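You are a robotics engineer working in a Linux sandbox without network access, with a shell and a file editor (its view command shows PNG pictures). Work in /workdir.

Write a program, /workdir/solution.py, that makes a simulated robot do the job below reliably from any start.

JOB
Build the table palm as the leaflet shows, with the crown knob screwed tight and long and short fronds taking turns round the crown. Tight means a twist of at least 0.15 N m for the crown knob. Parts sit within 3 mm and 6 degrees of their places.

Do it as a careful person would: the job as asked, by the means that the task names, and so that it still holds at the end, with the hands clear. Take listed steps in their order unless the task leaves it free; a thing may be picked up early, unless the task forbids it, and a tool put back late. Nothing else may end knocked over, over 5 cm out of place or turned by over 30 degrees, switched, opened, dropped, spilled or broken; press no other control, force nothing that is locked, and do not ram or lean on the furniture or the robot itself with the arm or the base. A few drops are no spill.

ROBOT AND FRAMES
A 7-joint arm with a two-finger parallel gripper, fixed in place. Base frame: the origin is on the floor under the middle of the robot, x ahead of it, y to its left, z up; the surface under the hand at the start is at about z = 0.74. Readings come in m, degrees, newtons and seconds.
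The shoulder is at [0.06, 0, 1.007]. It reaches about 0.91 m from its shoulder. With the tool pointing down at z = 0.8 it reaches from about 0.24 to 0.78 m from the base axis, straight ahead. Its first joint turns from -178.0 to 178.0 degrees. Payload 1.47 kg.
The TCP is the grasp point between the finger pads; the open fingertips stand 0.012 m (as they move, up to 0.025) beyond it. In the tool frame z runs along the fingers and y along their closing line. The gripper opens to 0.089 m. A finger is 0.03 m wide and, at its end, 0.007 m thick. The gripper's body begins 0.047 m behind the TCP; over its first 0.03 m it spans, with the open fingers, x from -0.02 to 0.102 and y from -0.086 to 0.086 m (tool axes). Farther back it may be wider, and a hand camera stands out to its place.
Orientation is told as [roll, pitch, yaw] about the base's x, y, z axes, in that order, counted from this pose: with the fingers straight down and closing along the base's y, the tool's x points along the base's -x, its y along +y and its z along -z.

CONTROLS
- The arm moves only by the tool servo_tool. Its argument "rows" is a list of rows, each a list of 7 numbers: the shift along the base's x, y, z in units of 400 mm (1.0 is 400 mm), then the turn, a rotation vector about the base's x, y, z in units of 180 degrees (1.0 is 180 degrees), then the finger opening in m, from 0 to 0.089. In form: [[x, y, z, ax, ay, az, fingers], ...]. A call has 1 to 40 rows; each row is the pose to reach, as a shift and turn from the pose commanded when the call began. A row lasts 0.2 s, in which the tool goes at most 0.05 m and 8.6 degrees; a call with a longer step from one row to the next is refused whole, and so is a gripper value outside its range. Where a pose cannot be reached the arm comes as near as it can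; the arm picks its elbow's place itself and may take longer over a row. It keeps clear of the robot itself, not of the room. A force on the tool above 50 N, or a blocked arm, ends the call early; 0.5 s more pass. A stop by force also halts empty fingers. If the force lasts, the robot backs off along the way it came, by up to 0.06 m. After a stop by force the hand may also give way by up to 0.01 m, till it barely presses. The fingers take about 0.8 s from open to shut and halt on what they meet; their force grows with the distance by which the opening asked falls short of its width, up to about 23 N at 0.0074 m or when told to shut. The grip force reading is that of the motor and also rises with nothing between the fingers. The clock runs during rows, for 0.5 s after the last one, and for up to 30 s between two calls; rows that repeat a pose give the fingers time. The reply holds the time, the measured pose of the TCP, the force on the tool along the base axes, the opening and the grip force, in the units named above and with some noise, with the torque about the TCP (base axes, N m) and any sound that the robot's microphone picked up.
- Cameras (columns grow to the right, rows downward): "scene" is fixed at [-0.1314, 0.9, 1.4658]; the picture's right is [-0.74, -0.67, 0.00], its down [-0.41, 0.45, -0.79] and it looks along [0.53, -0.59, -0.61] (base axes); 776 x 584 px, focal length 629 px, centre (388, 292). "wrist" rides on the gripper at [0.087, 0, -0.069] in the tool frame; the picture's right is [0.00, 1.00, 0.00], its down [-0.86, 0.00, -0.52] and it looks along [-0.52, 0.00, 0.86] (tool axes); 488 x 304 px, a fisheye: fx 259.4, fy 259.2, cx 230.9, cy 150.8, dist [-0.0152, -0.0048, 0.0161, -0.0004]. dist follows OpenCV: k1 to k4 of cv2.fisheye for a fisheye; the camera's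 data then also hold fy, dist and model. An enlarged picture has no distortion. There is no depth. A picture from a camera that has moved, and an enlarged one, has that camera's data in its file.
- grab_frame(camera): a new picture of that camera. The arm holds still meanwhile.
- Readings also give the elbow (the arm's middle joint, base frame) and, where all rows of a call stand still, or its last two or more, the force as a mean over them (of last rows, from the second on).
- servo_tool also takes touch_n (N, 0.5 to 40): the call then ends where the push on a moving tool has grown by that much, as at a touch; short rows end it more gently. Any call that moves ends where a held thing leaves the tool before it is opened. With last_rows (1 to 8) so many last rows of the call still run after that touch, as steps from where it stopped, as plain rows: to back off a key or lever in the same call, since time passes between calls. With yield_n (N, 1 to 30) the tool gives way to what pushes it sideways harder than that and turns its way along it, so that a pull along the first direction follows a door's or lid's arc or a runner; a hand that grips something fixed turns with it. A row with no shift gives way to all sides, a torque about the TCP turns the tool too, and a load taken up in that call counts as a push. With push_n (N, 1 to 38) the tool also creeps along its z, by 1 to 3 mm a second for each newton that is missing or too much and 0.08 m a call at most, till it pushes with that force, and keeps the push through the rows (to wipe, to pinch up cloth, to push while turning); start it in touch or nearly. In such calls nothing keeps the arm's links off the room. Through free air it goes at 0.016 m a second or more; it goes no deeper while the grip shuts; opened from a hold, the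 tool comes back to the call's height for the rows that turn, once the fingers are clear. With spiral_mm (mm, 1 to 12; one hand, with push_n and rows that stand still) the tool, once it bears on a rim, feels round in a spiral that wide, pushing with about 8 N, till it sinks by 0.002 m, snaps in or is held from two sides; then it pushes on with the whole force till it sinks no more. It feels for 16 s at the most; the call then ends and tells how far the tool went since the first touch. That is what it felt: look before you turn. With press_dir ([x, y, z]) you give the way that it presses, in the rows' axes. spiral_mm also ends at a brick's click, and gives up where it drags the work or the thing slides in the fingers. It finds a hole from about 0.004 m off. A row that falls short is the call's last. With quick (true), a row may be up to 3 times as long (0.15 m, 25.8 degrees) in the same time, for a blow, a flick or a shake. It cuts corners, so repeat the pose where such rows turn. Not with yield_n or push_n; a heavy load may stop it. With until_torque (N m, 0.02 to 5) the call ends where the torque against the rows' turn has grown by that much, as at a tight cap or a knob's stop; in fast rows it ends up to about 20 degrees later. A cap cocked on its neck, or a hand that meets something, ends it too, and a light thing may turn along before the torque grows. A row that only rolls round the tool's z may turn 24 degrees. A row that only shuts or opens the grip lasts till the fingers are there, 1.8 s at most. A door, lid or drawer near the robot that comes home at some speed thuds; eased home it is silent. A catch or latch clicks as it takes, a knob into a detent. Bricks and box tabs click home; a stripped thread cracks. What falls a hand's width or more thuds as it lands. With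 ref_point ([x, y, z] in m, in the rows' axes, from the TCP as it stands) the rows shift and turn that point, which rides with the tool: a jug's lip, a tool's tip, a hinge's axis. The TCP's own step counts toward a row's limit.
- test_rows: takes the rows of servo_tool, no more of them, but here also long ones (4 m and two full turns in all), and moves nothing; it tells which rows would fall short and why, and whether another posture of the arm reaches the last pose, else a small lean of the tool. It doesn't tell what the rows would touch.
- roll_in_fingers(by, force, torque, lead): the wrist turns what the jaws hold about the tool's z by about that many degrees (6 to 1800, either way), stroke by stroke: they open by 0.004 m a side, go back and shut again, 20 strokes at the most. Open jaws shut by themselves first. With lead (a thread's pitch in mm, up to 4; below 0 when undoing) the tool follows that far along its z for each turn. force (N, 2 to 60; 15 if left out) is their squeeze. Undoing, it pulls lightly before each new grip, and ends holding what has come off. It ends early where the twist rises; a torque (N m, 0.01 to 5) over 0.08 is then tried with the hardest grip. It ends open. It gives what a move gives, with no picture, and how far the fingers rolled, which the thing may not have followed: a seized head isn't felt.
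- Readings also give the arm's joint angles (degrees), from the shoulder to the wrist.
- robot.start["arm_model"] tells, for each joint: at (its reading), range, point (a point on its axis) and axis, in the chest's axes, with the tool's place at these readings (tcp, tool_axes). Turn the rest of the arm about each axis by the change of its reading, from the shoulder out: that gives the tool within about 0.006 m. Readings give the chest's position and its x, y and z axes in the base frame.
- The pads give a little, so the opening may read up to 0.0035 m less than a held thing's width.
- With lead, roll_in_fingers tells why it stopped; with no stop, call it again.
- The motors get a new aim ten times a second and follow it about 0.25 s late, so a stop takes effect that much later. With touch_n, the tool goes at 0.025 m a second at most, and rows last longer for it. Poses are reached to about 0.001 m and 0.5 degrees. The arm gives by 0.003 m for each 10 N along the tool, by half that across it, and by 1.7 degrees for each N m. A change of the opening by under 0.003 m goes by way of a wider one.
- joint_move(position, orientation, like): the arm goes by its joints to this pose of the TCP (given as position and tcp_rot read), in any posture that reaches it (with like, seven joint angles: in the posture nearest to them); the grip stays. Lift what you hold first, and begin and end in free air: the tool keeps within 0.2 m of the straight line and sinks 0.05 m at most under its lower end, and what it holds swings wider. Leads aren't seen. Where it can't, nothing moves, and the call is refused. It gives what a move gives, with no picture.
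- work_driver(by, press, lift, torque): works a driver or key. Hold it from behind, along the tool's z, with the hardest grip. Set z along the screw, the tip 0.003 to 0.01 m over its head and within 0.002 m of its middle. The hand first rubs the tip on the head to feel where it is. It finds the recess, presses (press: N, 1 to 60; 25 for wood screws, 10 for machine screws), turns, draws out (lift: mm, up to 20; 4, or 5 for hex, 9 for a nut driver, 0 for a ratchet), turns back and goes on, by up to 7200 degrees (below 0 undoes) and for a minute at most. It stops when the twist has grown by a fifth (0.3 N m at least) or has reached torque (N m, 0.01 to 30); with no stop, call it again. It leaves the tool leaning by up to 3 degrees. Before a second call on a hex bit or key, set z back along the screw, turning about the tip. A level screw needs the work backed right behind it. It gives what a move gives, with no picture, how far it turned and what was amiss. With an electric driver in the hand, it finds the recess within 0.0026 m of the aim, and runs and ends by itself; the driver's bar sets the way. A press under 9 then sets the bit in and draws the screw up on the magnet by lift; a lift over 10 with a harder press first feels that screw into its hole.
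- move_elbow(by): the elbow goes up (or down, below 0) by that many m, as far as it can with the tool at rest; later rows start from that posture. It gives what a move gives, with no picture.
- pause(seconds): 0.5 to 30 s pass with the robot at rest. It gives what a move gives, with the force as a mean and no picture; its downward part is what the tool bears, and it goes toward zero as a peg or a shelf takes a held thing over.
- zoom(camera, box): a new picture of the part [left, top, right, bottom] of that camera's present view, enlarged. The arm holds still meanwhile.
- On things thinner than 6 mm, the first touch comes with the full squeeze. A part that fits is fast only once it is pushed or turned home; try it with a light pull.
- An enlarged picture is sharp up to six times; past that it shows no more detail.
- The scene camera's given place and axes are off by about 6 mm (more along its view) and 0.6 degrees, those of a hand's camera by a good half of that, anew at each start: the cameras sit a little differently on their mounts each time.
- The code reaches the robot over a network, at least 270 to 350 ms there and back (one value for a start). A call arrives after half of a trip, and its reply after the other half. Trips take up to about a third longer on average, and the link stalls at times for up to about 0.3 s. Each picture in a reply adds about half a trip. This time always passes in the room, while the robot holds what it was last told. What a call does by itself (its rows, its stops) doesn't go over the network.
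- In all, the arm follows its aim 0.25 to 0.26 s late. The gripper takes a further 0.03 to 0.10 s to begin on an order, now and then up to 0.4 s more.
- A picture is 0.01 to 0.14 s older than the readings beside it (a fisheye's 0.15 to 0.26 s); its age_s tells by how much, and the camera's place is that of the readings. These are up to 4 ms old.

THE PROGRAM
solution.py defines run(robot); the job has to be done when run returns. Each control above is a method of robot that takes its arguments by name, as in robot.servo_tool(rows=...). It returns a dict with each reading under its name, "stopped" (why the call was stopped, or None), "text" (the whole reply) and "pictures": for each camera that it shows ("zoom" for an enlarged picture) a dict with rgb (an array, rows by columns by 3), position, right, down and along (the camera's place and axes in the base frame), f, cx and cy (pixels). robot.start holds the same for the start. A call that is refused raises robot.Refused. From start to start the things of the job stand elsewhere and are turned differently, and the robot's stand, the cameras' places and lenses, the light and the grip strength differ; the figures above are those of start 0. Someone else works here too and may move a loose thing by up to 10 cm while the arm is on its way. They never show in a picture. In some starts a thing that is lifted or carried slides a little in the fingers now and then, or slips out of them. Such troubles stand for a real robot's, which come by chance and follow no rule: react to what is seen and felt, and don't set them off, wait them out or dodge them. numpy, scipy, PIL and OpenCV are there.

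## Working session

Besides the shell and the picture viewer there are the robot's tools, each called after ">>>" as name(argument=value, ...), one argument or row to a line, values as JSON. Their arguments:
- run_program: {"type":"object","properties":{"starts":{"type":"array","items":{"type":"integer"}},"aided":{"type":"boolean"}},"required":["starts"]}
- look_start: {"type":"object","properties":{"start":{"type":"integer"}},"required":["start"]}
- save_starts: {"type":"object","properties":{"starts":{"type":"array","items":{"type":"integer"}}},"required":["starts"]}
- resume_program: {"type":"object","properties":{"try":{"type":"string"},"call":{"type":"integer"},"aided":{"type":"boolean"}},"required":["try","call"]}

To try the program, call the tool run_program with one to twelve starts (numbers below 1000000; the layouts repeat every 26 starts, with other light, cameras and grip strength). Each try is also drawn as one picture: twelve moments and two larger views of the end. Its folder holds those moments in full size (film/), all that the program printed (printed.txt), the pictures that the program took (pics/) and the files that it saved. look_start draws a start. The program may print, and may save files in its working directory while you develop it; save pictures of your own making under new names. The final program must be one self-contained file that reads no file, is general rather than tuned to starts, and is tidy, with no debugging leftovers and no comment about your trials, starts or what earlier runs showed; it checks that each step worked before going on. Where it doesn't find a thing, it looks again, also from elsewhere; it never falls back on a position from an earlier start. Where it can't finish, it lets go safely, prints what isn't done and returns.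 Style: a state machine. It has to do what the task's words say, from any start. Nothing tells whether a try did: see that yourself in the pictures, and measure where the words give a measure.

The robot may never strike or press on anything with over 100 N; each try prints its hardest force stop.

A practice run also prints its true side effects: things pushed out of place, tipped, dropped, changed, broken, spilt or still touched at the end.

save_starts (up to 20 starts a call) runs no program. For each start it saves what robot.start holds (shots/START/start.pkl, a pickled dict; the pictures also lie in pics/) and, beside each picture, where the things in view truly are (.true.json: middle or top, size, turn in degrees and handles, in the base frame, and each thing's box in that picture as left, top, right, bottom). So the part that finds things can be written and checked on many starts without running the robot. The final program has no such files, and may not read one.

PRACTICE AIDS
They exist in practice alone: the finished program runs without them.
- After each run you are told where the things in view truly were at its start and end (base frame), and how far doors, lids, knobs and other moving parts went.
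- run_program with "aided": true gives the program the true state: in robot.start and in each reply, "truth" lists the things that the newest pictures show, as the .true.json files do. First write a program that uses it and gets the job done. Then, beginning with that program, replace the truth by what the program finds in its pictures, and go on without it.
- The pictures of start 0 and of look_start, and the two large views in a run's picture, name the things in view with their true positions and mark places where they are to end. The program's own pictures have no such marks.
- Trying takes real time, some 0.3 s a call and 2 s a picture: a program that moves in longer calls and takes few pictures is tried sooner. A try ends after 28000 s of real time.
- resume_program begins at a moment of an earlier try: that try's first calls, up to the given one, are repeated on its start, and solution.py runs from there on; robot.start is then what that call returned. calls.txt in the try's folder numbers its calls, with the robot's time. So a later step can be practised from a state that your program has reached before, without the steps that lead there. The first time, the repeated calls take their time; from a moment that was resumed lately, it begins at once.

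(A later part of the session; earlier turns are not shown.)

View /workdir/runs/025_start137/film.png

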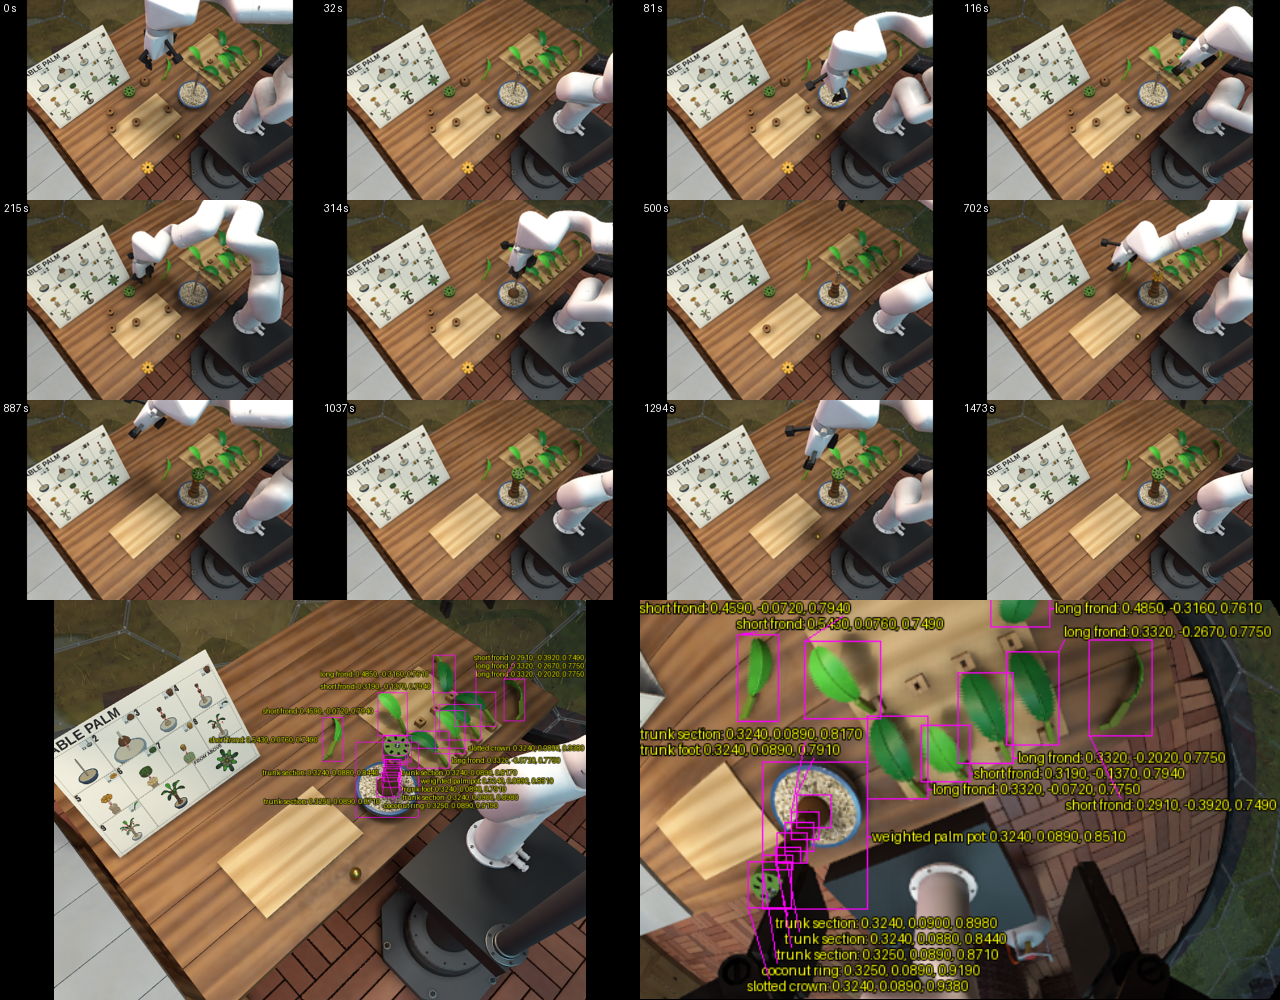

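```bash
cd /workdir && cat src/e_parts.py
```

```text
# ---------------------------------------------------------------- the parts

def filled(pieces, step):
    """Points all through convex pieces, about a step apart."""
    spans = [np.linspace(piece[a], piece[b], int(2 * np.ptp(piece, axis=0).max() / step) + 2).reshape(-1, 3)
             for piece in pieces for a, b in [np.triu_indices(len(piece), 1)]]
    points = np.vstack(list(pieces) + spans)
    return points[np.unique(np.floor(points / step), axis=0, return_index=True)[1]]


def lathed(*profile):
    """A convex body of revolution, from pairs of radius and height in mm."""
    return np.vstack([circle(radius / 1000, z / 1000, 20) for radius, z in profile])


def box(length, width, low, high):
    return grid((-length / 2, length / 2), (-width / 2, width / 2), (low, high))


class Round(Shape):
    """A part of the trunk, or the knob. Its frame is in the middle of its underside, z up."""
    SPACING = 0.002

    def __init__(self, name, profile, smooth, width, grip, tilts, tints):
        """The profile runs from the underside to the top; its smooth corners show only in the outline."""
        super().__init__([lathed(*profile)])
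        self.name, self.width, self.tilts, self.tints = name, width, tilts, tints
        self.tip_height, self.grip_height = np.array(grip) / 1000
        self.profile = np.array([(0, 0), *profile, (0, profile[-1][1])]) / 1000
        self.normals = unit(np.diff(self.profile, axis=0))[:, ::-1] * [1, -1]
        self.height = self.profile[-1, 1]
        top = self.profile[self.profile[:, 1] == self.height, 0].max()
        self.cloud = np.vstack([filled(self.pieces, 0.006)] + [circle(r, self.height, 40) for r in np.arange(top, 0, -0.004)])
        self.hole, self.rim = loop(circle(0.0055, self.height, 60)), loop(circle(top, self.height, 60))
        circles = [loop(circle(r, z, int(2 * np.pi * r / self.SPACING))) for r, z in self.profile[1:-1]]
        self.circles = np.vstack(circles)
        self.corner = np.concatenate([np.full(len(points), k) for k, points in enumerate(circles)])
        self.sharp = ~np.isin(self.corner, smooth)

    def edges(self, view, T):
        """The curves that this view shows of the part."""
        eye = apply(inverse(T), view.eye)
        offsets = (self.normals * (self.profile[:-1] - [0, eye[2]])).sum(1)
        outward = unit(self.circles[:, :2]) @ eye[:2]
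        below, above = (self.normals[band, 0] * outward > offsets[band] for band in (self.corner, self.corner + 1))
        curves = [self.circles[(below ^ above) | (below & self.sharp)]]
        for a, b, reach, offset in zip(self.profile, self.profile[1:], self.normals[:, 0] * np.hypot(*eye[:2]), offsets):
            for turn in np.degrees(np.arccos(offset / reach)) * np.array([1, -1]) if abs(offset) < reach else ():
                first, last = (r * heading(azimuth_of(eye) + turn) + z * Z for r, z in (a, b))
                line = np.linspace(first, last, int(np.linalg.norm(b - a) / self.SPACING) + 2)[1:]
                curves.append(np.hstack([line, np.tile(unit(last - first), (len(line), 1))]))
        return np.vstack(curves)

    def colour_share(self, view, points):
        """The share of the points that show the part's colour."""
        return view.sample(coloured(view, self.tints), view.project(points)).mean() / 255

    def leans(self, tilt):
        """Whether it takes a prop to lie at this tilt."""
        return np.abs(np.subtract(self.tilts, tilt)).min() > 8

    def resting(self, tilt, yaw, place):
        """Its pose with its middle over the place and its lowest point on it."""
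        turn = spin(yaw * Z) @ spin(tilt * Y)
        return pose(turn, place - (turn @ self.middle) * [1, 1, 0] - (self.points @ turn[2]).min() * Z)


class Frond(Shape):
    """A frond. Its frame is where the tab meets the stalk, the tab pointing down and the blade along x."""
    TAB, THICKNESS, BREADTH = 0.018, 0.008, 0.0125
    SAG = pose(spin(3.3 * Y), [0.001, 0, 0.0015])

    def __init__(self, name, stalk, rib, widths, sweep, droop, margin, rests):
        stalk = np.insert(np.vstack([[(-4, 0), (4, 0)], stalk]), 1, 0, axis=1) / 1000
        u = np.linspace(0, 1, 24)[:, None]
        spine = np.hstack([(1 - u) ** 3, 3 * u * (1 - u) ** 2, 3 * u * u * (1 - u), u ** 3]) @ np.insert(rib, 1, 0, axis=1) / 1000
        along = unit(np.gradient(spine, axis=0, edge_order=2))
        width = np.polynomial.chebyshev.chebval(2 * u - 1, widths) / 1000
        rise = along * np.polyval(sweep, width) - np.cross(along, Y) * np.polyval(droop, width)
        tips = [spine + rise + side * width * Y for side in (1, -1)]
        leaflets = [np.stack([spine - 0.0035 * along, belly - 0.0018 * along, tip, belly + 0.0018 * along,
                              spine + 0.0035 * along], 1) for tip in tips for belly in [0.2 * spine + 0.8 * tip]]
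        joints = np.vstack([stalk[3:5].mean(0), spine[2::3]])
        girth = np.linspace(0.002, 0.0006, len(joints))[:, None, None] * np.array([Y, -Y, Z - X, X - Z])
        ribs = [np.vstack((joints[:, None] + girth)[i:i + 2]) for i in range(len(joints) - 1)]
        tab = np.vstack([box(0.008, 0.005, -0.0155, 0), box(0.0056, 0.0026, -self.TAB, 0)])
        super().__init__([np.vstack([stalk + 0.0035 * Y, stalk - 0.0035 * Y]), tab, *np.vstack(leaflets), *ribs])
        self.name, self.cloud, self.tip = name, filled(self.pieces, 0.004), spine[-1]
        self.heel, self.neck = 0.004 * Z, stalk[2:5].mean(0)
        self.blade_cloud = filled(np.vstack(leaflets), 0.004)
        self.blade = Obstacles([(filled([side[0] for side in leaflets], 0.002), 0.0025),
                                (filled(np.vstack([side[1:] for side in leaflets]), 0.003), margin)], lambda points: -1.0, None)
        self.stalk_marks = np.linspace(self.heel, self.neck, 8)
        self.blade_marks = np.vstack([(0.3 * spine + 0.7 * tip)[1::3] for tip in tips] + [spine[[0, 8, 16, 23]]])
        self.belly_pitch = dict(rests)[0]
        self.rests = [self.lying(roll, pitch) for roll, pitch in rests]
        self.rests.append(pose(spin(3 * Y), (BOARD_HEIGHT + self.TAB) * Z - self.middle[0] * X))

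    def lying(self, roll, pitch):
        turn = spin(pitch * Y) @ spin(roll * X)
        return pose(turn, [*(-turn @ self.middle)[:2], -(self.points @ turn[2]).min()])


BROWN, YELLOW = ((-0.6, 0.2), (-0.16, 0.65)), ((-0.45, 0.45), (-0.02, 1.5))
GREEN, BRASS = ((0.15, 0.2), (0.55, 0.95)), ((-0.55, 0.5), (0.1, 1.8))
FOOT = Round("trunk foot", [(5.5, 0), (7.5, 0), (27, 0), (26.8, 9), (17.3, 26), (5.5, 26)], [3],
             0.053, (2, 5), (0, 120, 180), BROWN)
SECTION = Round("trunk section", [(5.5, 0), (7.5, 0), (14.3, 0), (15.1, 6), (18.7, 25), (14, 27), (5.5, 27)], [3, 5],
                0.036, (9, 24), (0, 82, 180), BROWN)
COCONUTS = Round("coconut ring", [(5.5, 0), (16, 0), (22, 2), (25.5, 8), (22, 14), (16, 16), (5.5, 16)], [2, 3, 4],
                 0.048, (2, 7), (0, 90), YELLOW)
CROWN = Round("crown", [(5.5, 0), (26, 0), (29, 5), (29, 22), (5.5, 22)], [], 0.058, (5, 14), (0, 90, 180), GREEN)
KNOB = Round("crown knob", [(2.7, 0), (9, 0), (9, 6), (12.8, 7), (12.8, 22), (2, 30)], [2, 3, 4, 5],
             0.0255, (8, 15), (0, 90), BRASS)
LONG = Frond("long frond", [(35.6, 23.1), (34.4, 29.6), (28.2, 30.2), (-3.9, 10.3)],
             [(36.8, 29.1), (65.5, 54.0), (111.9, 36.8), (123.5, 13.4)], (18.4, -3.4, -7.3), (0.395, -0.001), (0.29, -0.0027),
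             0.0055, [(0, 13), (180, -18), (72, 0), (-72, 0)])
SHORT = Frond("short frond", [(26.1, 31.4), (26.0, 39.2), (18.8, 40.6), (-3.9, 10.9)],
              [(23.8, 40.6), (35.6, 73.5), (75.4, 88.3), (96.9, 73.1)], (16.4, -3.0, -6.6), (0.265, 0.0006), (0.18, 0.0002),
              0.003, [(68, 11), (-68, 11), (0, 42), (180, -48)])
TRUNK = [FOOT] + [SECTION] * 4 + [COCONUTS, CROWN]
ROUNDS = [FOOT, SECTION, COCONUTS, CROWN, KNOB]
SLOTS = [pose(spin(45 * k * Z), 0.02035 * heading(45 * k) + CROWN.height * Z) for k in range(8)]
SLOT_EDGES = rectangle(0.0086, 0.0056, count=6)
HOLDER_EDGES = np.vstack([rectangle(*HOLDER_SIZE, count=8), SLOT_EDGES])
CROWN_EDGES = np.vstack([CROWN.rim] + [np.hstack([apply(slot, SLOT_EDGES[:, :3]), SLOT_EDGES[:, 3:] @ slot[:3, :3].T])
                                        for slot in SLOTS])


class Part:
    """One of the things to build with, where it was last seen."""

    def __init__(self, kind, T, quality=1.0):
        self.kind, self.pose, self.quality = kind, T, quality
        self.moved = self.inspected = self.cornered = False

    @property
    def middle(self):
        return apply(self.pose, self.kind.middle)

    @property
    def is_sure(self):
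        return self.quality > (0.8 if self.kind is KNOB else 0.88 if isinstance(self.kind, Frond) else 0.92)

    @property
    def tilt(self):
        return angle_between(self.pose[:3, 2], Z)

    @property
    def bodies(self):
        return self.kind.bodies(self.pose)

    @property
    def cloud(self):
        return apply(self.pose, self.kind.cloud)


def soft(excess, width):
    return np.clip(0.5 + excess / width, 0, 1)


def greenness(view):
    def make():
        a, b = view.tint
        leafy = 0.7 * (a + b - 0.42 - 12 / (view.rgb[..., 1] + 6))
        return soft(np.minimum(np.minimum(leafy, a + 0.2 * b - 0.1), b + 0.05), 0.2)
    return view.cached("greenness", make)


def brassiness(view):
    def make():
        a, b = view.tint
        return cv2.morphologyEx(soft(np.minimum(b + 0.3 * a - 0.5, 0.2 - a), 0.2), cv2.MORPH_CLOSE, np.ones((5, 5)))
    return view.cached("brassiness", make)


def coloured(view, tints):
    """255 where the tint lies between these two."""
    return view.cached(tints, lambda: cv2.inRange(cv2.merge(view.tint), *tints))


def showing(views, point):
    return [view for view in views if view.sample(view.free, view.project(point[None]))[0] > 0.99]


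def ridges(view):
    """How clear an edge there is, from 0 to 255, at every pixel and across each of eight directions."""
    def make():
        width = max(0.0006 * view.focal / (view.eye[2] - TABLE_HEIGHT), 1.0)
        image = cv2.GaussianBlur(contrast(view), (0, 0), 0.6 * width)
        gx, gy = (cv2.Sobel(image, cv2.CV_32F, *order, scale=width / 4) for order in ((1, 0), (0, 1)))
        xx, xy, yy = (cv2.transform(product, np.ones((1, 3))) for product in (gx * gx, gx * gy, gy * gy))
        slopes = [np.sqrt(np.abs(c * c * xx + 2 * c * s * xy + s * s * yy)) for c, s, _ in np.float32(circle(1, count=16)[:8])]
        return np.dstack([np.uint8(255 * np.clip((slopes[k] - 0.5 * slopes[k - 4]) / 0.08, 0, 1)) for k in range(8)])
    return view.cached("ridges", make)


def edge_evidence(view, curves, T, shifts, mask):
    """For each shift of the curves, the sum of the edges along them, and the number of their points in sight."""
    pixels, normals = across(view, curves, T)
    seen = view.sample(mask, pixels) > 0.99
    spots = pixels[seen] + (view.project(T[:3, 3] + shifts) - view.project(T[:3, 3]))[:, None]
    columns, rows = (spots + 0.5).clip(0, np.array(view.size) - 1).astype(int).transpose(2, 0, 1)
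    directions = np.round(np.arctan2(normals[seen, 1], normals[seen, 0]) * 8 / np.pi).astype(int) % 8
    return ridges(view)[rows, columns, directions].sum(1) / 255, seen.sum()


def roundness(view):
    """How fully edges enclose each pixel, at the same distance on opposite sides."""
    def make():
        cell = 0.002 * view.focal / 0.52
        size = tuple(int(side / cell) for side in view.size)
        total = np.zeros(size[::-1], np.float32)
        for k, direction in enumerate(circle(1, count=16)[:8, :2]):
            edges = cv2.dilate(cv2.resize(ridges(view)[..., k] * view.free, size, interpolation=cv2.INTER_AREA), None)
            sides = [[cv2.warpAffine(edges, np.column_stack([np.eye(2), np.round(side * r * direction)]), size)
                      for r in range(4, 18)] for side in (1, -1)]
            total += np.minimum(*sides).max(0) / 8 / 255
        return cv2.resize(cv2.GaussianBlur(total, (0, 0), 1), view.size)
    return view.cached("roundness", make)


def slots_up(views, T):
    """The crown's pose, turned over if the face that is best in sight shows slots where it should not, or none where it should."""
    view = max(views, key=lambda view: abs(unit(view.eye - T[:3, 3]) @ T[:3, 2]))
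    facing = unit(view.eye - T[:3, 3]) @ T[:3, 2]
    ring = apply(T, circle(SLOTS[0][0, 3], CROWN.height * (facing > 0), 64))
    slotted = abs(np.fft.rfft(view.sample(contrast(view), view.project(ring))[:, 1])[8]) > 2.0
    return T if abs(facing) < 0.4 or slotted == (facing > 0) else T @ pose(spin(180 * X), CROWN.height * Z)


def judge_round(views, kind, T, covers):
    """The round part at this pose with its quality, and how much of the pictures it explains."""
    near, core = grid(*[(-0.0005, 0, 0.0005)] * 2, [0]), apply(T, 0.8 * kind.cloud[::5] + 0.2 * kind.middle)
    total = count = 0.0
    for view in views:
        mask = open_to(view, covers)
        sums, seen = edge_evidence(view, kind.edges(view, T), T, near, mask)
        total += sums.max() * min(kind.colour_share(view, core) / max(0.6 * view.sample(mask, view.project(core)).mean(), 0.01), 1)
        count += seen
    quality = total / max(count, 0.4 * len(kind.edges(views[0], T)) * len(views))
    return Part(kind, T, quality), (total - 0.45 * count) / len(views)


def fit_round(views, kind, T, covers):
    """Refines the pose of a round part, and judges it."""
    if kind is KNOB:
        T, overlap, sights = fit_outline(views, kind, T, ANYHOW, (0.003, 0.0015, 0.0007), brassiness, covers, 0.1)
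        return Part(kind, T, overlap * min(sights / 0.4, 1)), 150 * (overlap - 0.6)
    T = fit_edges(views, kind.edges, T, ANYHOW, (0.003, 0.002, 0.001), stiffness=0.1, covers=covers)[0]
    if kind is CROWN:
        T = fit_edges(views, kind.edges, slots_up(views, T), ANYHOW, (0.002, 0.001), stiffness=0.1, covers=covers)[0]
    return judge_round(views, kind, T, covers)


def guess_rests(views, kind, places, tilts, reach, covers):
    """The likeliest poses of a round part within reach of the places, from the edges alone."""
    if kind is KNOB:
        return [kind.resting(tilt, yaw, places[0]) for tilt, yaw in [(0, 0)] + [(90, yaw) for yaw in range(0, 360, 60)]]
    steps, masks, guesses = np.linspace(-reach, reach, 15), [open_to(view, covers) for view in views], []
    shifts = grid(steps, steps, [0])
    for tilt, place in itertools.product(tilts, places):
        best, most = None, -np.inf
        for yaw in range(0, 360, 12) if tilt % 180 else (0,):
            T, gain = kind.resting(tilt, yaw, place), 0
            for view, mask in zip(views, masks):
                total, count = edge_evidence(view, kind.edges(view, T)[::2], T, shifts, mask)
                gain = gain + cv2.dilate(np.float32(total - 0.45 * count).reshape(len(steps), -1), np.ones((2, 2)))
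            if gain.max() > most:
                best, most = shifted(T, shifts[gain.argmax()]), gain.max()
        guesses.append((most * (1 - 0.1 * kind.leans(tilt)), best))
    return [T for _, T in sorted(guesses, key=lambda guess: -guess[0])[:3]]


def identify(views, site, place, reach, covers, leaning=()):
    """The round part near the place that explains most of the pictures, or None. It may also lean at these tilts."""
    floors = sorted(set(site.floor(place + circle(0.015, count=8))), reverse=True)
    places, fits = [np.r_[place[:2], floor] for floor in floors], []
    for kind in ROUNDS:
        if np.mean([kind.colour_share(view, place + circle(0.009, count=16)) for view in views]) > 0.4:
            tilts = [*kind.tilts, *filter(kind.leans, leaning)]
            fits += [fit_round(views, kind, T, covers) for T in guess_rests(views, kind, places, tilts, reach, covers)]
    least = max([0.78] + [part.quality - 0.07 for part, _ in fits if not part.kind.leans(part.tilt)])
    return max((fit for fit in fits if fit[0].quality > (0.78 if fit[0].kind is KNOB else least)), default=[None],
               key=lambda fit: fit[1] * (1 - 0.12 * fit[0].kind.leans(fit[0].tilt)))[0]


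def find_rounds(views, site, field, ground, covers):
    """The round parts that lie at about the height of the ground, whichever way up."""
    def taken(place, parts):
        return any(np.linalg.norm((part.middle - place)[:2]) < 0.4 * part.kind.width + 0.006 for part in parts)

    level, found, parts = ground + 0.018, [], []
    score = cv2.GaussianBlur(field.lay(views, lambda view: roundness(view) * open_to(view, covers), level), (0, 0), 1.5)
    while score.max() > 0.72 and len(found) < 40:
        cell = cv2.minMaxLoc(score)[3]
        cv2.circle(score, cell, round(0.016 / field.step), 0, -1)
        place = np.r_[field.low + field.step * np.array(cell), level]
        seeing = sorted(showing(views, place), key=lambda view: np.linalg.norm(view.eye - place))[:3]
        if seeing and not taken(place, [part for part in found if part.quality > 0.93]):
            for part in filter(None, [identify(seeing, site, place, 0.012, covers)]):
                found.append(Part(part.kind, part.pose, part.quality if len(seeing) > 1 else min(part.quality, 0.8)))
    for part in sorted(found, key=lambda part: -part.quality - 0.1 * (part.kind in (FOOT, COCONUTS))):
        if not taken(part.middle, parts):
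            parts.append(part)
    return parts


def guess_fronds(views, field, ground, covers):
    """Rough poses of fronds, the likeliest first, from the colours of stalk and blade."""
    masks = {id(view): greenness(view) * ~view.draw(covers, 1) for view in views}
    colours = {"stalk": lambda a, b: a < 0.45,
               LONG: lambda a, b: (b < 0.27 + 0.6 * a) & (a > 0.25),
               SHORT: lambda a, b: (b > 0.27 + 0.6 * a) & (a > 0.3)}
    images = {(name, id(view)): cv2.dilate(masks[id(view)] * (0.3 + 0.7 * np.float32(test(*view.tint))), None)
              for name, test in colours.items() for view in views}
    layers, guesses = {}, []
    for kind in (LONG, SHORT):
        names = ["stalk"] * 2 * len(kind.stalk_marks) + [kind] * len(kind.blade_marks)
        for rest in kind.rests:
            marks = apply(rest, np.vstack([kind.stalk_marks, kind.stalk_marks, kind.blade_marks]))
            keys = [(name, round(z / 0.008)) for name, z in zip(names, marks[:, 2])]
            for name, level in set(keys) - set(layers):
                layers[name, level] = field.lay(views, lambda view: images[name, id(view)], ground + 0.008 * level)
            score, turned = field.search([layers[key] for key in keys], marks, range(0, 360, 6))
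            guesses += [Part(kind, T @ rest, quality) for quality, T in field.peaks(score, turned, ground, 0.015, 0.5)]
    return sorted(guesses, key=lambda guess: -guess.quality)


def fit_frond(views, frond, site, covers, cells, **options):
    """Refines a frond's pose. A tab that stands in a holder is left out of the comparison."""
    if site.holder_of(frond) is not None:
        covers = covers + [apply(frond.pose, box(0.012, 0.01, -Frond.TAB - 0.002, 0))]
    T, overlap, sights = fit_outline(views, frond.kind, frond.pose, ANYHOW, cells, greenness, covers, **options)
    return Part(frond.kind, T, overlap * min(sights / 0.5, 1))


def find_fronds(views, site, field, ground, covers):
    """The fronds that stand or lie at about the height of the ground."""
    def blade(frond):
        return apply(frond.pose, frond.kind.blade_marks).mean(0)

    def others(frond=None):
        return covers + [body for other in fronds if other is not frond for body in other.bodies]

    guesses, fronds = guess_fronds(views, field, ground, covers), []
    for _ in range(16):
        if not guesses:
            break
        rivals = [guess for guess in guesses if np.linalg.norm(blade(guess) - blade(guesses[0])) < 0.025]
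        seeing = sorted(showing(views, blade(rivals[0])), key=lambda view: np.linalg.norm(view.eye - blade(rivals[0])))[:4]
        best = Part(None, None, 0.0)
        for rival in rivals[:8]:
            if best.quality < 0.88:
                best = max(best, fit_frond(seeing, rival, site, others(), (0.005, 0.003)), key=lambda frond: frond.quality)
        guesses = [guess for guess in guesses if guess not in rivals]
        if best.quality > 0.6:
            fronds.append(best)
            tree = cKDTree(best.cloud)
            guesses = [guess for guess in guesses
                       if np.median(tree.query(apply(guess.pose, guess.kind.blade_marks))[0]) > 0.012]
    fronds = [fit_frond(showing(views, blade(frond)), frond, site, others(frond), (0.002, 0.001)) for frond in fronds]
    return [frond for frond in fronds if frond.quality > 0.65]


def refit(views, part, site):
    """A part's pose from close pictures, with a quality that tells whether it is there at all."""
    kind, covers = part.kind, site.covers(part)
    if isinstance(kind, Frond):
        found = fit_frond(views, part, site, covers, (0.003, 0.0015, 0.0007))
        if site.holder_of(found) is not None:
            roll = np.degrees(np.arcsin(found.pose[2, 1])) * unit(np.cross(found.pose[:3, 1], Z))
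            found.pose = nudged(found.pose, np.r_[0, 0, 0, -roll], np.zeros(3))
        return found if found.quality > 0.7 else None
    found = fit_round(views, kind, part.pose, covers)[0]
    if found.tilt < (25 if kind is KNOB else 5):
        T = kind.resting(0, 0, np.r_[found.middle[:2], site.floor(found.middle[None])])
        found.pose = (fit_outline(views, kind, T, SHIFT, (0.001, 0.0005), brassiness, covers, 0.3) if kind is KNOB else
                      fit_edges(views, kind.hole, shifted(T, (found.middle[2] - apply(T, kind.middle)[2]) * Z), SHIFT, (0.0015, 0.001)))[0]
        found.pose[2, 3] = T[2, 3] if abs(found.pose[2, 3] - T[2, 3]) < 0.003 else found.pose[2, 3]
    return found if found.quality > 0.75 else None


def on_trunk(view, part):
    """Whether the part's top shows its colour, and evenly, on either side of the rod."""
    top = apply(part.pose, part.kind.height * Z)
    arcs = [top + 0.0138 * np.array([heading(azimuth_of(top - view.eye) + side * turn) for turn in range(45, 91, 5)]) for side in (1, -1)]
    return all(part.kind.colour_share(view, arc) > 0.75 and view.sample(contrast(view), view.project(arc))[:, 1].std() < 0.17
               for arc in arcs)


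def guess_crown(views, wide_views, site):
    """The crown's pose to a degree or so: from its rim and its dark slots, and in wide pictures from its fronds."""
    def darkness(T):
        return -sum(view.sample(contrast(view), view.project(apply(T, slots)))[:, 1].mean() for view in views)

    def leafiness(T):
        return sum(np.mean([view.sample(greenness(view), view.project(apply(T, marks))).mean()
                            for view in showing(wide_views, apply(T, marks.mean(0)))] or [0.5]) for marks in blades)

    crown = site.crown()
    rim = fit_edges(views, CROWN.rim, crown.pose, SLIDE, (0.004, 0.002), covers=site.covers(crown))[0]
    slots = [slot[:3, 3] + 0.002 * k * slot[:3, 0] for slot in SLOTS for k in (-1, 0, 1)]
    blades = [apply(inverse(crown.pose) @ frond.pose, frond.kind.blade_marks) for frond in site.planted()]
    turned = {turn: pose(spin((azimuth_of(rim[:3, 0]) + turn) * Z), rim[:3, 3]) for turn in range(-60, 61)}
    rough = max(range(-50, 51), key=lambda turn: leafiness(turned[turn]) - abs(turn) / 150)
    return max((turned[rough + turn] for turn in (range(-8, 9) if blades else range(-22, 23))),
               key=lambda T: darkness(T) + 3 * leafiness(T))


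def fit_crown(views, site, covers=()):
    """The pose of the crown on the trunk from its rim and its slots, or None."""
    crown = site.crown()
    above = [body for part in site.loose + site.built if part.middle[2] > crown.middle[2] for body in part.bodies]
    T, support = fit_edges(views, CROWN_EDGES, crown.pose, FLAT, (0.002, 0.0012, 0.001), stiffness=0.05,
                           covers=above + list(covers))
    return T if support > 0.45 else None


def palm_still_there(view, site, covers):
    """Whether the crown, or else the knob or the pot, is seen in its place."""
    T = fit_crown([view], site, covers)
    if T is not None:
        return np.less(gap(T, site.crown().pose), (0.002, 3)).all()
    knob = next(part for part in site.built if part.kind is KNOB)
    fronds = [body for frond in site.planted() for body in frond.bodies] + covers
    T, overlap, _ = fit_outline([view], KNOB, knob.pose, SLIDE, (0.002, 0.001), brassiness, fronds)
    pot = fit_pot([view], site.pot, covers=site.covers()[1:] + covers)
    return (overlap > 0.55 and gap(T, knob.pose)[0] < 0.003) or (pot is not None and gap(pot, site.pot)[0] < 0.002)


def still_there(view, part, site):
    """False if the picture shows the part's place, and the part is not in it."""
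    kind, covers = part.kind, site.covers(part)
    if kind in TRUNK:
        T = fit_edges([view], kind.edges, part.pose, SLIDE, (0.003, 0.0015), covers=covers)[0]
        return gap(T, part.pose)[0] < 0.004 and judge_round([view], kind, T, covers)[0].quality > 0.72
    T, overlap, sights = fit_outline([view], kind, part.pose, SLIDE, (0.002, 0.001), brassiness if kind is KNOB else greenness, covers)
    return (overlap > 0.55 and gap(T, part.pose)[0] < 0.004) or sights < 0.15


def fit_holder(views, holder, site):
    """The pose of an empty holder from close pictures, or None."""
    covers = [body for part in site.loose for body in part.bodies]
    T = fit_edges(views, HOLDER_EDGES, holder, SLIDE, (0.004, 0.003, 0.002), covers=covers)[0]
    T, support = fit_edges(views, SLOT_EDGES, T, SLIDE, (0.0015, 0.001), covers=covers)
    return T if support > 0.6 else None


def fit_in_hand(view, part, site):
    """The pose of a part that may have slid down between the pads and turned about their closing line.

    One picture hardly tells how far a frond has sunk: without clear evidence it has only turned, and its tab never sinks.
    """
    kind, closing, none = part.kind, view.tool[:3, 1], np.zeros(3)
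    down = unit(closing * closing[2] - Z)
    freedom = np.array([[*closing, *none], [*np.cross(closing, down), *none], [*down, *none], [*none, *closing]])
    if kind is KNOB:
        return part.pose
    if kind in TRUNK:
        T, support = fit_edges([view], kind.hole, part.pose, freedom, (0.004, 0.003, 0.0015, 0.0006),
                               stiffness=np.array([0.05, 0.5, 0.01, 0.05]))
        return T if support > 0.5 else part.pose
    covers = [body for other in site.loose + site.built if other.kind in (CROWN, LONG, SHORT) for body in other.bodies]
    about, cells = apply(inverse(part.pose) @ view.tool, 0.012 * Z), (0.004, 0.003, 0.0015, 0.001)
    _, unmoved, sights = fit_outline([view], kind, part.pose, freedom[:1], cells, greenness, covers)
    starts = [part.pose] + [nudged(part.pose, np.r_[sunk * down, turn * closing], about)
                            for sunk, turn in itertools.product((0, 8), (-26, -13, 13, 26)) if unmoved < 0.7]
    T, overlap, _ = max((fit_outline([view], kind, start, freedom, cells, greenness, covers, np.array([0.3, 1, 0.3, 0.1]), about)
                         for start in starts), key=lambda fit: fit[1] - 0.002 * gap(fit[0], part.pose)[1])
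    if max(overlap, unmoved) < 0.58 and sights > 0.1:
        raise Trouble(f"the {kind.name} does not sit in the fingers as it should")
    if overlap < unmoved + 0.13:
        T = fit_outline([view], kind, part.pose, freedom[[0, 3]], cells, greenness, covers, 0.1, about)[0]
        turn = rotvec_of(T[:3, :3] @ part.pose[:3, :3].T)
        return nudged(part.pose, np.r_[none, 0.7 * turn], about) if sights > 0.6 and np.linalg.norm(turn) > 2 else part.pose
    return shifted(T, max(apply(part.pose, -Frond.TAB * Z)[2] - apply(T, -Frond.TAB * Z)[2], 0) * Z)
```

```bash
cd /workdir && cat src/b_view.py; sed -n 1,228p src/c_fit.py
```

```text
# ---------------------------------------------------------------- pictures

class CameraSetup:
    """How the wrist camera really sits on its mount, and the gains that take out its colour cast."""

    def __init__(self):
        self.mount = np.eye(4)
        self.gains = np.ones(3, np.float32)
        self.offsets = []

    def place(self, picture, tool):
        """The pose of an enlarged picture in the frame that the tool's readings are given in."""
        self.offsets.append(np.array(picture["position"]) - apply(tool, CAMERA[:3, 3]))
        return pose(frame(np.array(picture["along"]), np.array(picture["right"])), picture["position"])


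class View:
    """An undistorted picture with the pose of its camera and of the hand."""

    def __init__(self, picture, camera, tool, opening):
        self.raw = np.asarray(picture["rgb"])[..., :3]
        self.size = self.raw.shape[1::-1]
        self.focal = picture["f"]
        self.centre = np.array([picture["cx"], picture["cy"]]) - 0.5
        self.camera, self.tool, self.opening = camera, tool.copy(), opening
        self.told = camera.place(picture, tool)
        self.update()

    def update(self):
        """Takes on the camera's present calibration."""
        told = shifted(self.told, -np.median(self.camera.offsets, axis=0))
        body = pose(self.tool[:3, :3] @ CAMERA[:3, :3], told[:3, 3])
        self.pose = body @ self.camera.mount @ inverse(body) @ told
        self.eye = self.pose[:3, 3]
        self.cache = {}

    def cached(self, name, make):
        if name not in self.cache:
            self.cache[name] = make()
        return self.cache[name]

    def project(self, points):
        local = (np.asarray(points) - self.eye) @ self.pose[:3, :3]
        return local[..., :2] / np.maximum(local[..., 2:], 0.005) * self.focal + self.centre

    def rays(self, pixels):
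        flat = (np.asarray(pixels, float) - self.centre) / self.focal
        return unit(np.concatenate([flat, np.ones(flat.shape[:-1] + (1,))], -1) @ self.pose[:3, :3].T)

    def on_level(self, pixels, z):
        rays = self.rays(pixels)
        return self.eye + rays * (z - self.eye[2]) / np.minimum(rays[..., 2:], -1e-3)

    def plan(self, image, corner, step, size):
        """The image as it falls on a level plane: columns run along x from the corner, rows along y."""
        lens = np.array([[self.focal, 0, self.centre[0]], [0, self.focal, self.centre[1]], [0, 0, 1]])
        warp = lens @ self.pose[:3, :3].T @ np.column_stack([step * X, step * Y, np.array(corner) - self.eye])
        return cv2.warpPerspective(image, warp, tuple(size), flags=cv2.WARP_INVERSE_MAP | cv2.INTER_LINEAR)

    def sample(self, image, pixels):
        flat = np.float32(pixels).reshape(1, -1, 2)
        parts = [cv2.remap(image, flat[:, i:i + 30000], None, cv2.INTER_LINEAR)[0] for i in range(0, flat.shape[1], 30000)]
        return np.concatenate(parts).reshape(np.shape(pixels)[:-1] + image.shape[2:])

    def draw(self, hulls, grow=0):
        """A mask of what these convex bodies cover."""
        mask = np.zeros(self.size[::-1], np.uint8)
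        if len(hulls):
            points, ends = np.vstack(hulls), np.cumsum([0] + [len(hull) for hull in hulls])
            pixels = self.project(points).clip(-9999, 9999).round().astype(np.int32)
            ahead = np.maximum.reduceat((points - self.eye) @ self.pose[:3, 2], ends[:-1]) > 0.01
            for first, last in zip(ends[:-1][ahead], ends[1:][ahead]):
                cv2.fillConvexPoly(mask, cv2.convexHull(pixels[first:last]), 1)
        return cv2.dilate(mask, np.ones((2 * grow + 1,) * 2, np.uint8)) > 0

    @property
    def rgb(self):
        return cv2.GaussianBlur(self.raw.astype(np.float32), (0, 0), 0.6) * self.camera.gains

    @property
    def free(self):
        """1 where the hand is not in the way."""
        return self.cached("free", lambda: np.float32(~self.draw(apply(self.tool, hand_corners(self.opening)[:16]), 3)))

    @property
    def lit(self):
        """1 where the hand is not in the way and there is light enough to tell colours."""
        return self.cached("lit", lambda: self.free * (self.rgb.max(2) > 20))

    @property
    def tint(self):
        """Green against red and green against blue, as logarithms."""
        def make():
            red, green, blue = cv2.split(np.log(self.rgb + 6))
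            return green - red, green - blue
        return self.cached("tint", make)


# ---------------------------------------------------------------- searching and fitting

class Field:
    """A level grid over part of the table, onto which the pictures are laid."""

    def __init__(self, low, high, step):
        self.low, self.step = np.array(low[:2], float), step
        self.size = np.ceil((np.array(high[:2]) - self.low) / step).astype(int) + 1

    def lay(self, views, evidence, z, least=1.0):
        """The mean, at the height z, of what the views that see a place say about it."""
        total, weight = np.zeros((2, *self.size[::-1]), np.float32)
        for view in views:
            seen = view.plan(view.free, (*self.low, z), self.step, self.size)
            total += seen * view.plan(evidence(view), (*self.low, z), self.step, self.size)
            weight += seen
        return total / np.maximum(weight, least)

    def gather(self, layers, points):
        """For every place the sum of the layers, each read at its point's offset from there."""
        total = np.zeros(self.size[::-1], np.float32)
        (w, h), offsets = self.size, np.round(np.asarray(points)[:, :2] / self.step).astype(int)
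        for layer, (i, j) in zip(layers, offsets):
            if abs(i) < w and abs(j) < h:
                total[max(0, -j):h - max(0, j), max(0, -i):w - max(0, i)] += \
                    layer[max(0, j):h + min(0, j), max(0, i):w + min(0, i)]
        return total

    def search(self, layers, points, yaws):
        """The mean score of a pattern of points at every place, and the yaw that gives it."""
        best = np.full(self.size[::-1], -np.inf, np.float32)
        turned = np.zeros(self.size[::-1], np.float32)
        for yaw in yaws:
            score = self.gather(layers, points @ spin(yaw * Z).T)
            turned[score > best] = yaw
            np.maximum(best, score, out=best)
        return best / len(points), turned

    def peaks(self, score, turned, z, apart, least):
        """The local best scores with their poses, the best first."""
        size = 2 * int(apart / self.step) + 1
        rows, columns = np.nonzero((score >= cv2.dilate(score, np.ones((size, size), np.uint8))) & (score > least))
        found = []
        for j, i in sorted(zip(rows, columns), key=lambda cell: -score[cell]):
            T = pose(spin((0 if turned is None else turned[j, i]) * Z), [*(self.low + self.step * np.array([i, j])), z])
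            if all(gap(T, other)[0] > apart for _, other in found):
                found.append((float(score[j, i]), T))
        return found


SLIDE = np.eye(6)[[0, 1]]
SHIFT = np.eye(6)[[0, 1, 2]]
FLAT = np.eye(6)[[0, 1, 5]]
ANYHOW = np.eye(6)


def nudged(T, change, about):
    """The pose after a shift (mm) and a turn (degrees) about a point of the thing, both in base axes."""
    turn, pivot = spin(change[3:]), apply(T, about)
    return pose(turn @ T[:3, :3], pivot + turn @ (T[:3, 3] - pivot) + change[:3] / 1000)


def loop(points):
    """A closed curve as points with their tangents."""
    return np.hstack([points, unit(np.roll(points, -1, 0) - np.roll(points, 1, 0))])


def rectangle(length, width, z=0.0, count=6):
    corners = np.array([[1, 1, 0], [-1, 1, 0], [-1, -1, 0], [1, -1, 0]]) * [length / 2, width / 2, 0] + z * Z
    return np.array([[*(a + share * (b - a)), *unit(b - a)] for a, b in zip(corners, np.roll(corners, -1, 0))
                     for share in np.linspace(0.15, 0.85, count)])


def contrast(view):
    return view.cached("contrast", lambda: np.log(view.rgb + 12))


def open_to(view, covers, grow=1):
    """1 where neither the hand nor one of these bodies is in the way."""
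    return view.free * ~view.draw(covers, grow) if len(covers) else view.free


def across(view, curves, T):
    """Where the points of curves lie in the picture, and the directions across the curves there."""
    points = apply(T, curves[:, :3])
    pixels = view.project(points)
    return pixels, unit(view.project(points + 0.001 * curves[:, 3:] @ T[:3, :3].T) - pixels)[:, ::-1] * [1, -1]


def fit_edges(views, curves, T, freedom, reaches, image=contrast, stiffness=0.01, covers=()):
    """Moves a thing till its curves lie on edges. Returns its pose and the share of points with an edge.

    The curves may be a function of view and pose. reaches tells, round by round, how far to each side an edge is sought;
    covers are bodies in the way.
    """
    curves_in = curves if callable(curves) else lambda *_, fixed=curves: fixed
    start, change, about = T, np.zeros(len(freedom)), curves_in(views[0], T)[:, :3].mean(0)
    masks = [open_to(view, covers, 2) for view in views]
    support = 0.0
    for reach in reaches:
        matches, in_sight = [], 0
        for view, mask in zip(views, masks):
            curves = curves_in(view, T)
            pixels, normals = across(view, curves, T)
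            scale = view.focal / np.linalg.norm(T[:3, 3] - view.eye)
            half = max(reach * scale, 2.0)
            offsets = np.linspace(-half, half, 2 * int(half * 1.5) + 1)
            spots = pixels[:, None] + offsets[:, None] * normals[:, None]
            step = normals[:, None] * max(0.8, 0.00015 * scale)
            rise = view.sample(image(view), spots + step) - view.sample(image(view), spots - step)
            strength = np.linalg.norm(rise.reshape(*spots.shape[:2], -1), axis=2)
            peak = (strength * np.exp(-0.5 * (offsets / half) ** 2))[:, 1:-1].argmax(1) + 1
            a, b, c = (strength[np.arange(len(peak)), peak + k] for k in (-1, 0, 1))
            fine = np.clip((a - c) / np.minimum(2 * (a + c - 2 * b), -1e-6), -1, 1)
            seen = view.sample(mask, spots).min(1) > 0.99
            good = seen & (b > 0.035) & (b >= np.maximum(a, c))
            found = pixels + (offsets[peak] + fine * (offsets[1] - offsets[0]))[:, None] * normals
            matches.append((view, curves[good, :3], found[good], normals[good] * 1000 / scale, np.minimum(b[good] / 0.15, 1)))
            in_sight += seen.sum()
        if sum(len(match[1]) for match in matches) < 12:
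            return T, 0.0

        def misses(x):
            moved = nudged(start, x @ freedom, about)
            return np.concatenate([((view.project(apply(moved, points)) - found) * normals).sum(1)
                                   for view, points, found, normals, _ in matches])

        trust = np.concatenate([match[4] for match in matches])
        for _ in range(4):
            miss = misses(change)
            J = np.column_stack([(misses(change + 0.01 * e) - miss) / 0.01 for e in np.eye(len(freedom))])
            weight = trust / (1 + (miss / (250 * reach)) ** 2)
            change = change - np.linalg.solve(J.T @ (J * weight[:, None]) + stiffness * np.eye(len(freedom)),
                                              J.T @ (weight * miss) + stiffness * change)
        T = nudged(start, change @ freedom, about)
        support = (np.abs(misses(change)) < 500 * reach).sum() / max(in_sight, 0.3 * len(curves))
    return T, support


class Shape:
    """A thing as convex pieces, in its own frame."""

    def __init__(self, pieces):
        self.pieces = pieces
        self.points = np.vstack(pieces)
        ends = np.cumsum([0] + [len(piece) for piece in pieces])
        self.spans = [slice(a, b) for a, b in zip(ends, ends[1:])]
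        self.middle = (self.points.min(0) + self.points.max(0)) / 2
        self.reach = np.linalg.norm(self.points - self.middle, axis=1).max()

    def bodies(self, T):
        points = apply(T, self.points)
        return [points[span] for span in self.spans]


class Window:
    """The part of a view round a thing, in cells of a given size, with what is seen of the thing there."""

    def __init__(self, view, shape, T, cell, image, open_to_view):
        self.view, self.shape = view, shape
        self.scale = min(np.linalg.norm(apply(T, shape.middle) - view.eye) / view.focal / cell, 1.0)
        pixels = view.project(apply(T, shape.points)).clip(0, view.size)
        self.corner = pixels.min(0) - 6 / self.scale
        self.size = tuple((np.ptp(pixels, axis=0) * self.scale).astype(int) + 13)
        self.seen, self.care = self.cut(image), self.cut(open_to_view) > 0.8

    def cut(self, image):
        warp = np.column_stack([np.eye(2), -self.corner]) * self.scale
        return cv2.warpAffine(cv2.GaussianBlur(image, (0, 0), 0.3 / self.scale), warp, self.size)

    def render(self, T):
        canvas = np.zeros((4 * self.size[1], 4 * self.size[0]), np.uint8)
        cells = (self.view.project(apply(T, self.shape.points)) - self.corner) * self.scale
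        points = (64 * cells + 24).clip(-1e5, 1e5).round().astype(np.int32)
        for span in self.shape.spans:
            cv2.fillConvexPoly(canvas, cv2.convexHull(points[span]), 255, cv2.LINE_8, 4)
        return cv2.resize(canvas, self.size, interpolation=cv2.INTER_AREA) / np.float32(255)

    def watch(self, T):
        """Limits the comparison to the thing's outline at this pose and a band round it."""
        self.band = self.care & (cv2.dilate(self.render(T), np.ones((7, 7), np.uint8)) > 0.1)

    def misses(self, T):
        return cv2.GaussianBlur((self.render(T) - self.seen) * self.band, (0, 0), 0.8)[self.band]


def fit_outline(views, shape, T, freedom, cells, image, covers=(), stiffness=0.02, about=None):
    """Moves a thing till its outline matches an image of each view, in ever finer cells.

    Returns its pose, the overlap (0 to 1) of outline and image, and how many whole views of it there are.
    """
    about = shape.middle if about is None else about
    lever = np.linalg.norm(np.ptp(shape.points, axis=0)) / 3
    masks = [np.float32(view.lit * ~view.draw(covers, 1)) for view in views]
    start, change, windows = T, np.zeros(len(freedom)), []
    for cell in cells:
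        steps = 0.4 * cell * np.abs(freedom) @ np.repeat([1000, np.degrees(1 / lever)], 3)
        windows = [Window(view, shape, T, cell, image(view), mask) for view, mask in zip(views, masks)]

        def misses(x):
            moved = nudged(start, x @ freedom, about)
            return np.concatenate([window.misses(moved) for window in windows])

        for _ in range(5):
            for window in windows:
                window.watch(T)
            if sum(window.band.sum() for window in windows) < 20:
                return T, 0.0, 0.0
            miss = misses(change)
            J = np.column_stack([(misses(change + step) - misses(change - step)) / 2 for step in np.diag(steps)]) / steps
            weight = 1 / (1 + (miss / 0.5) ** 2)
            step = -np.linalg.solve(J.T @ (J * weight[:, None]) + np.diag(stiffness + 0.02 / steps ** 2),
                                    J.T @ (weight * miss) + stiffness * change)
            size = np.abs(step / steps).max()
            change = change + step * min(1.3, 6 / max(size, 1e-9))
            T = nudged(start, change @ freedom, about)
            if size < 0.2:
                break
    common = either = sights = 0.0
    for window in windows:
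        window.watch(T)
        drawn = window.render(T)
        common += np.minimum(drawn, window.seen)[window.band].sum()
        either += np.maximum(drawn, window.seen)[window.band].sum()
        sights += drawn[window.band].sum() / max(drawn.sum(), 1)
    return T, common / max(either, 1), sights
```

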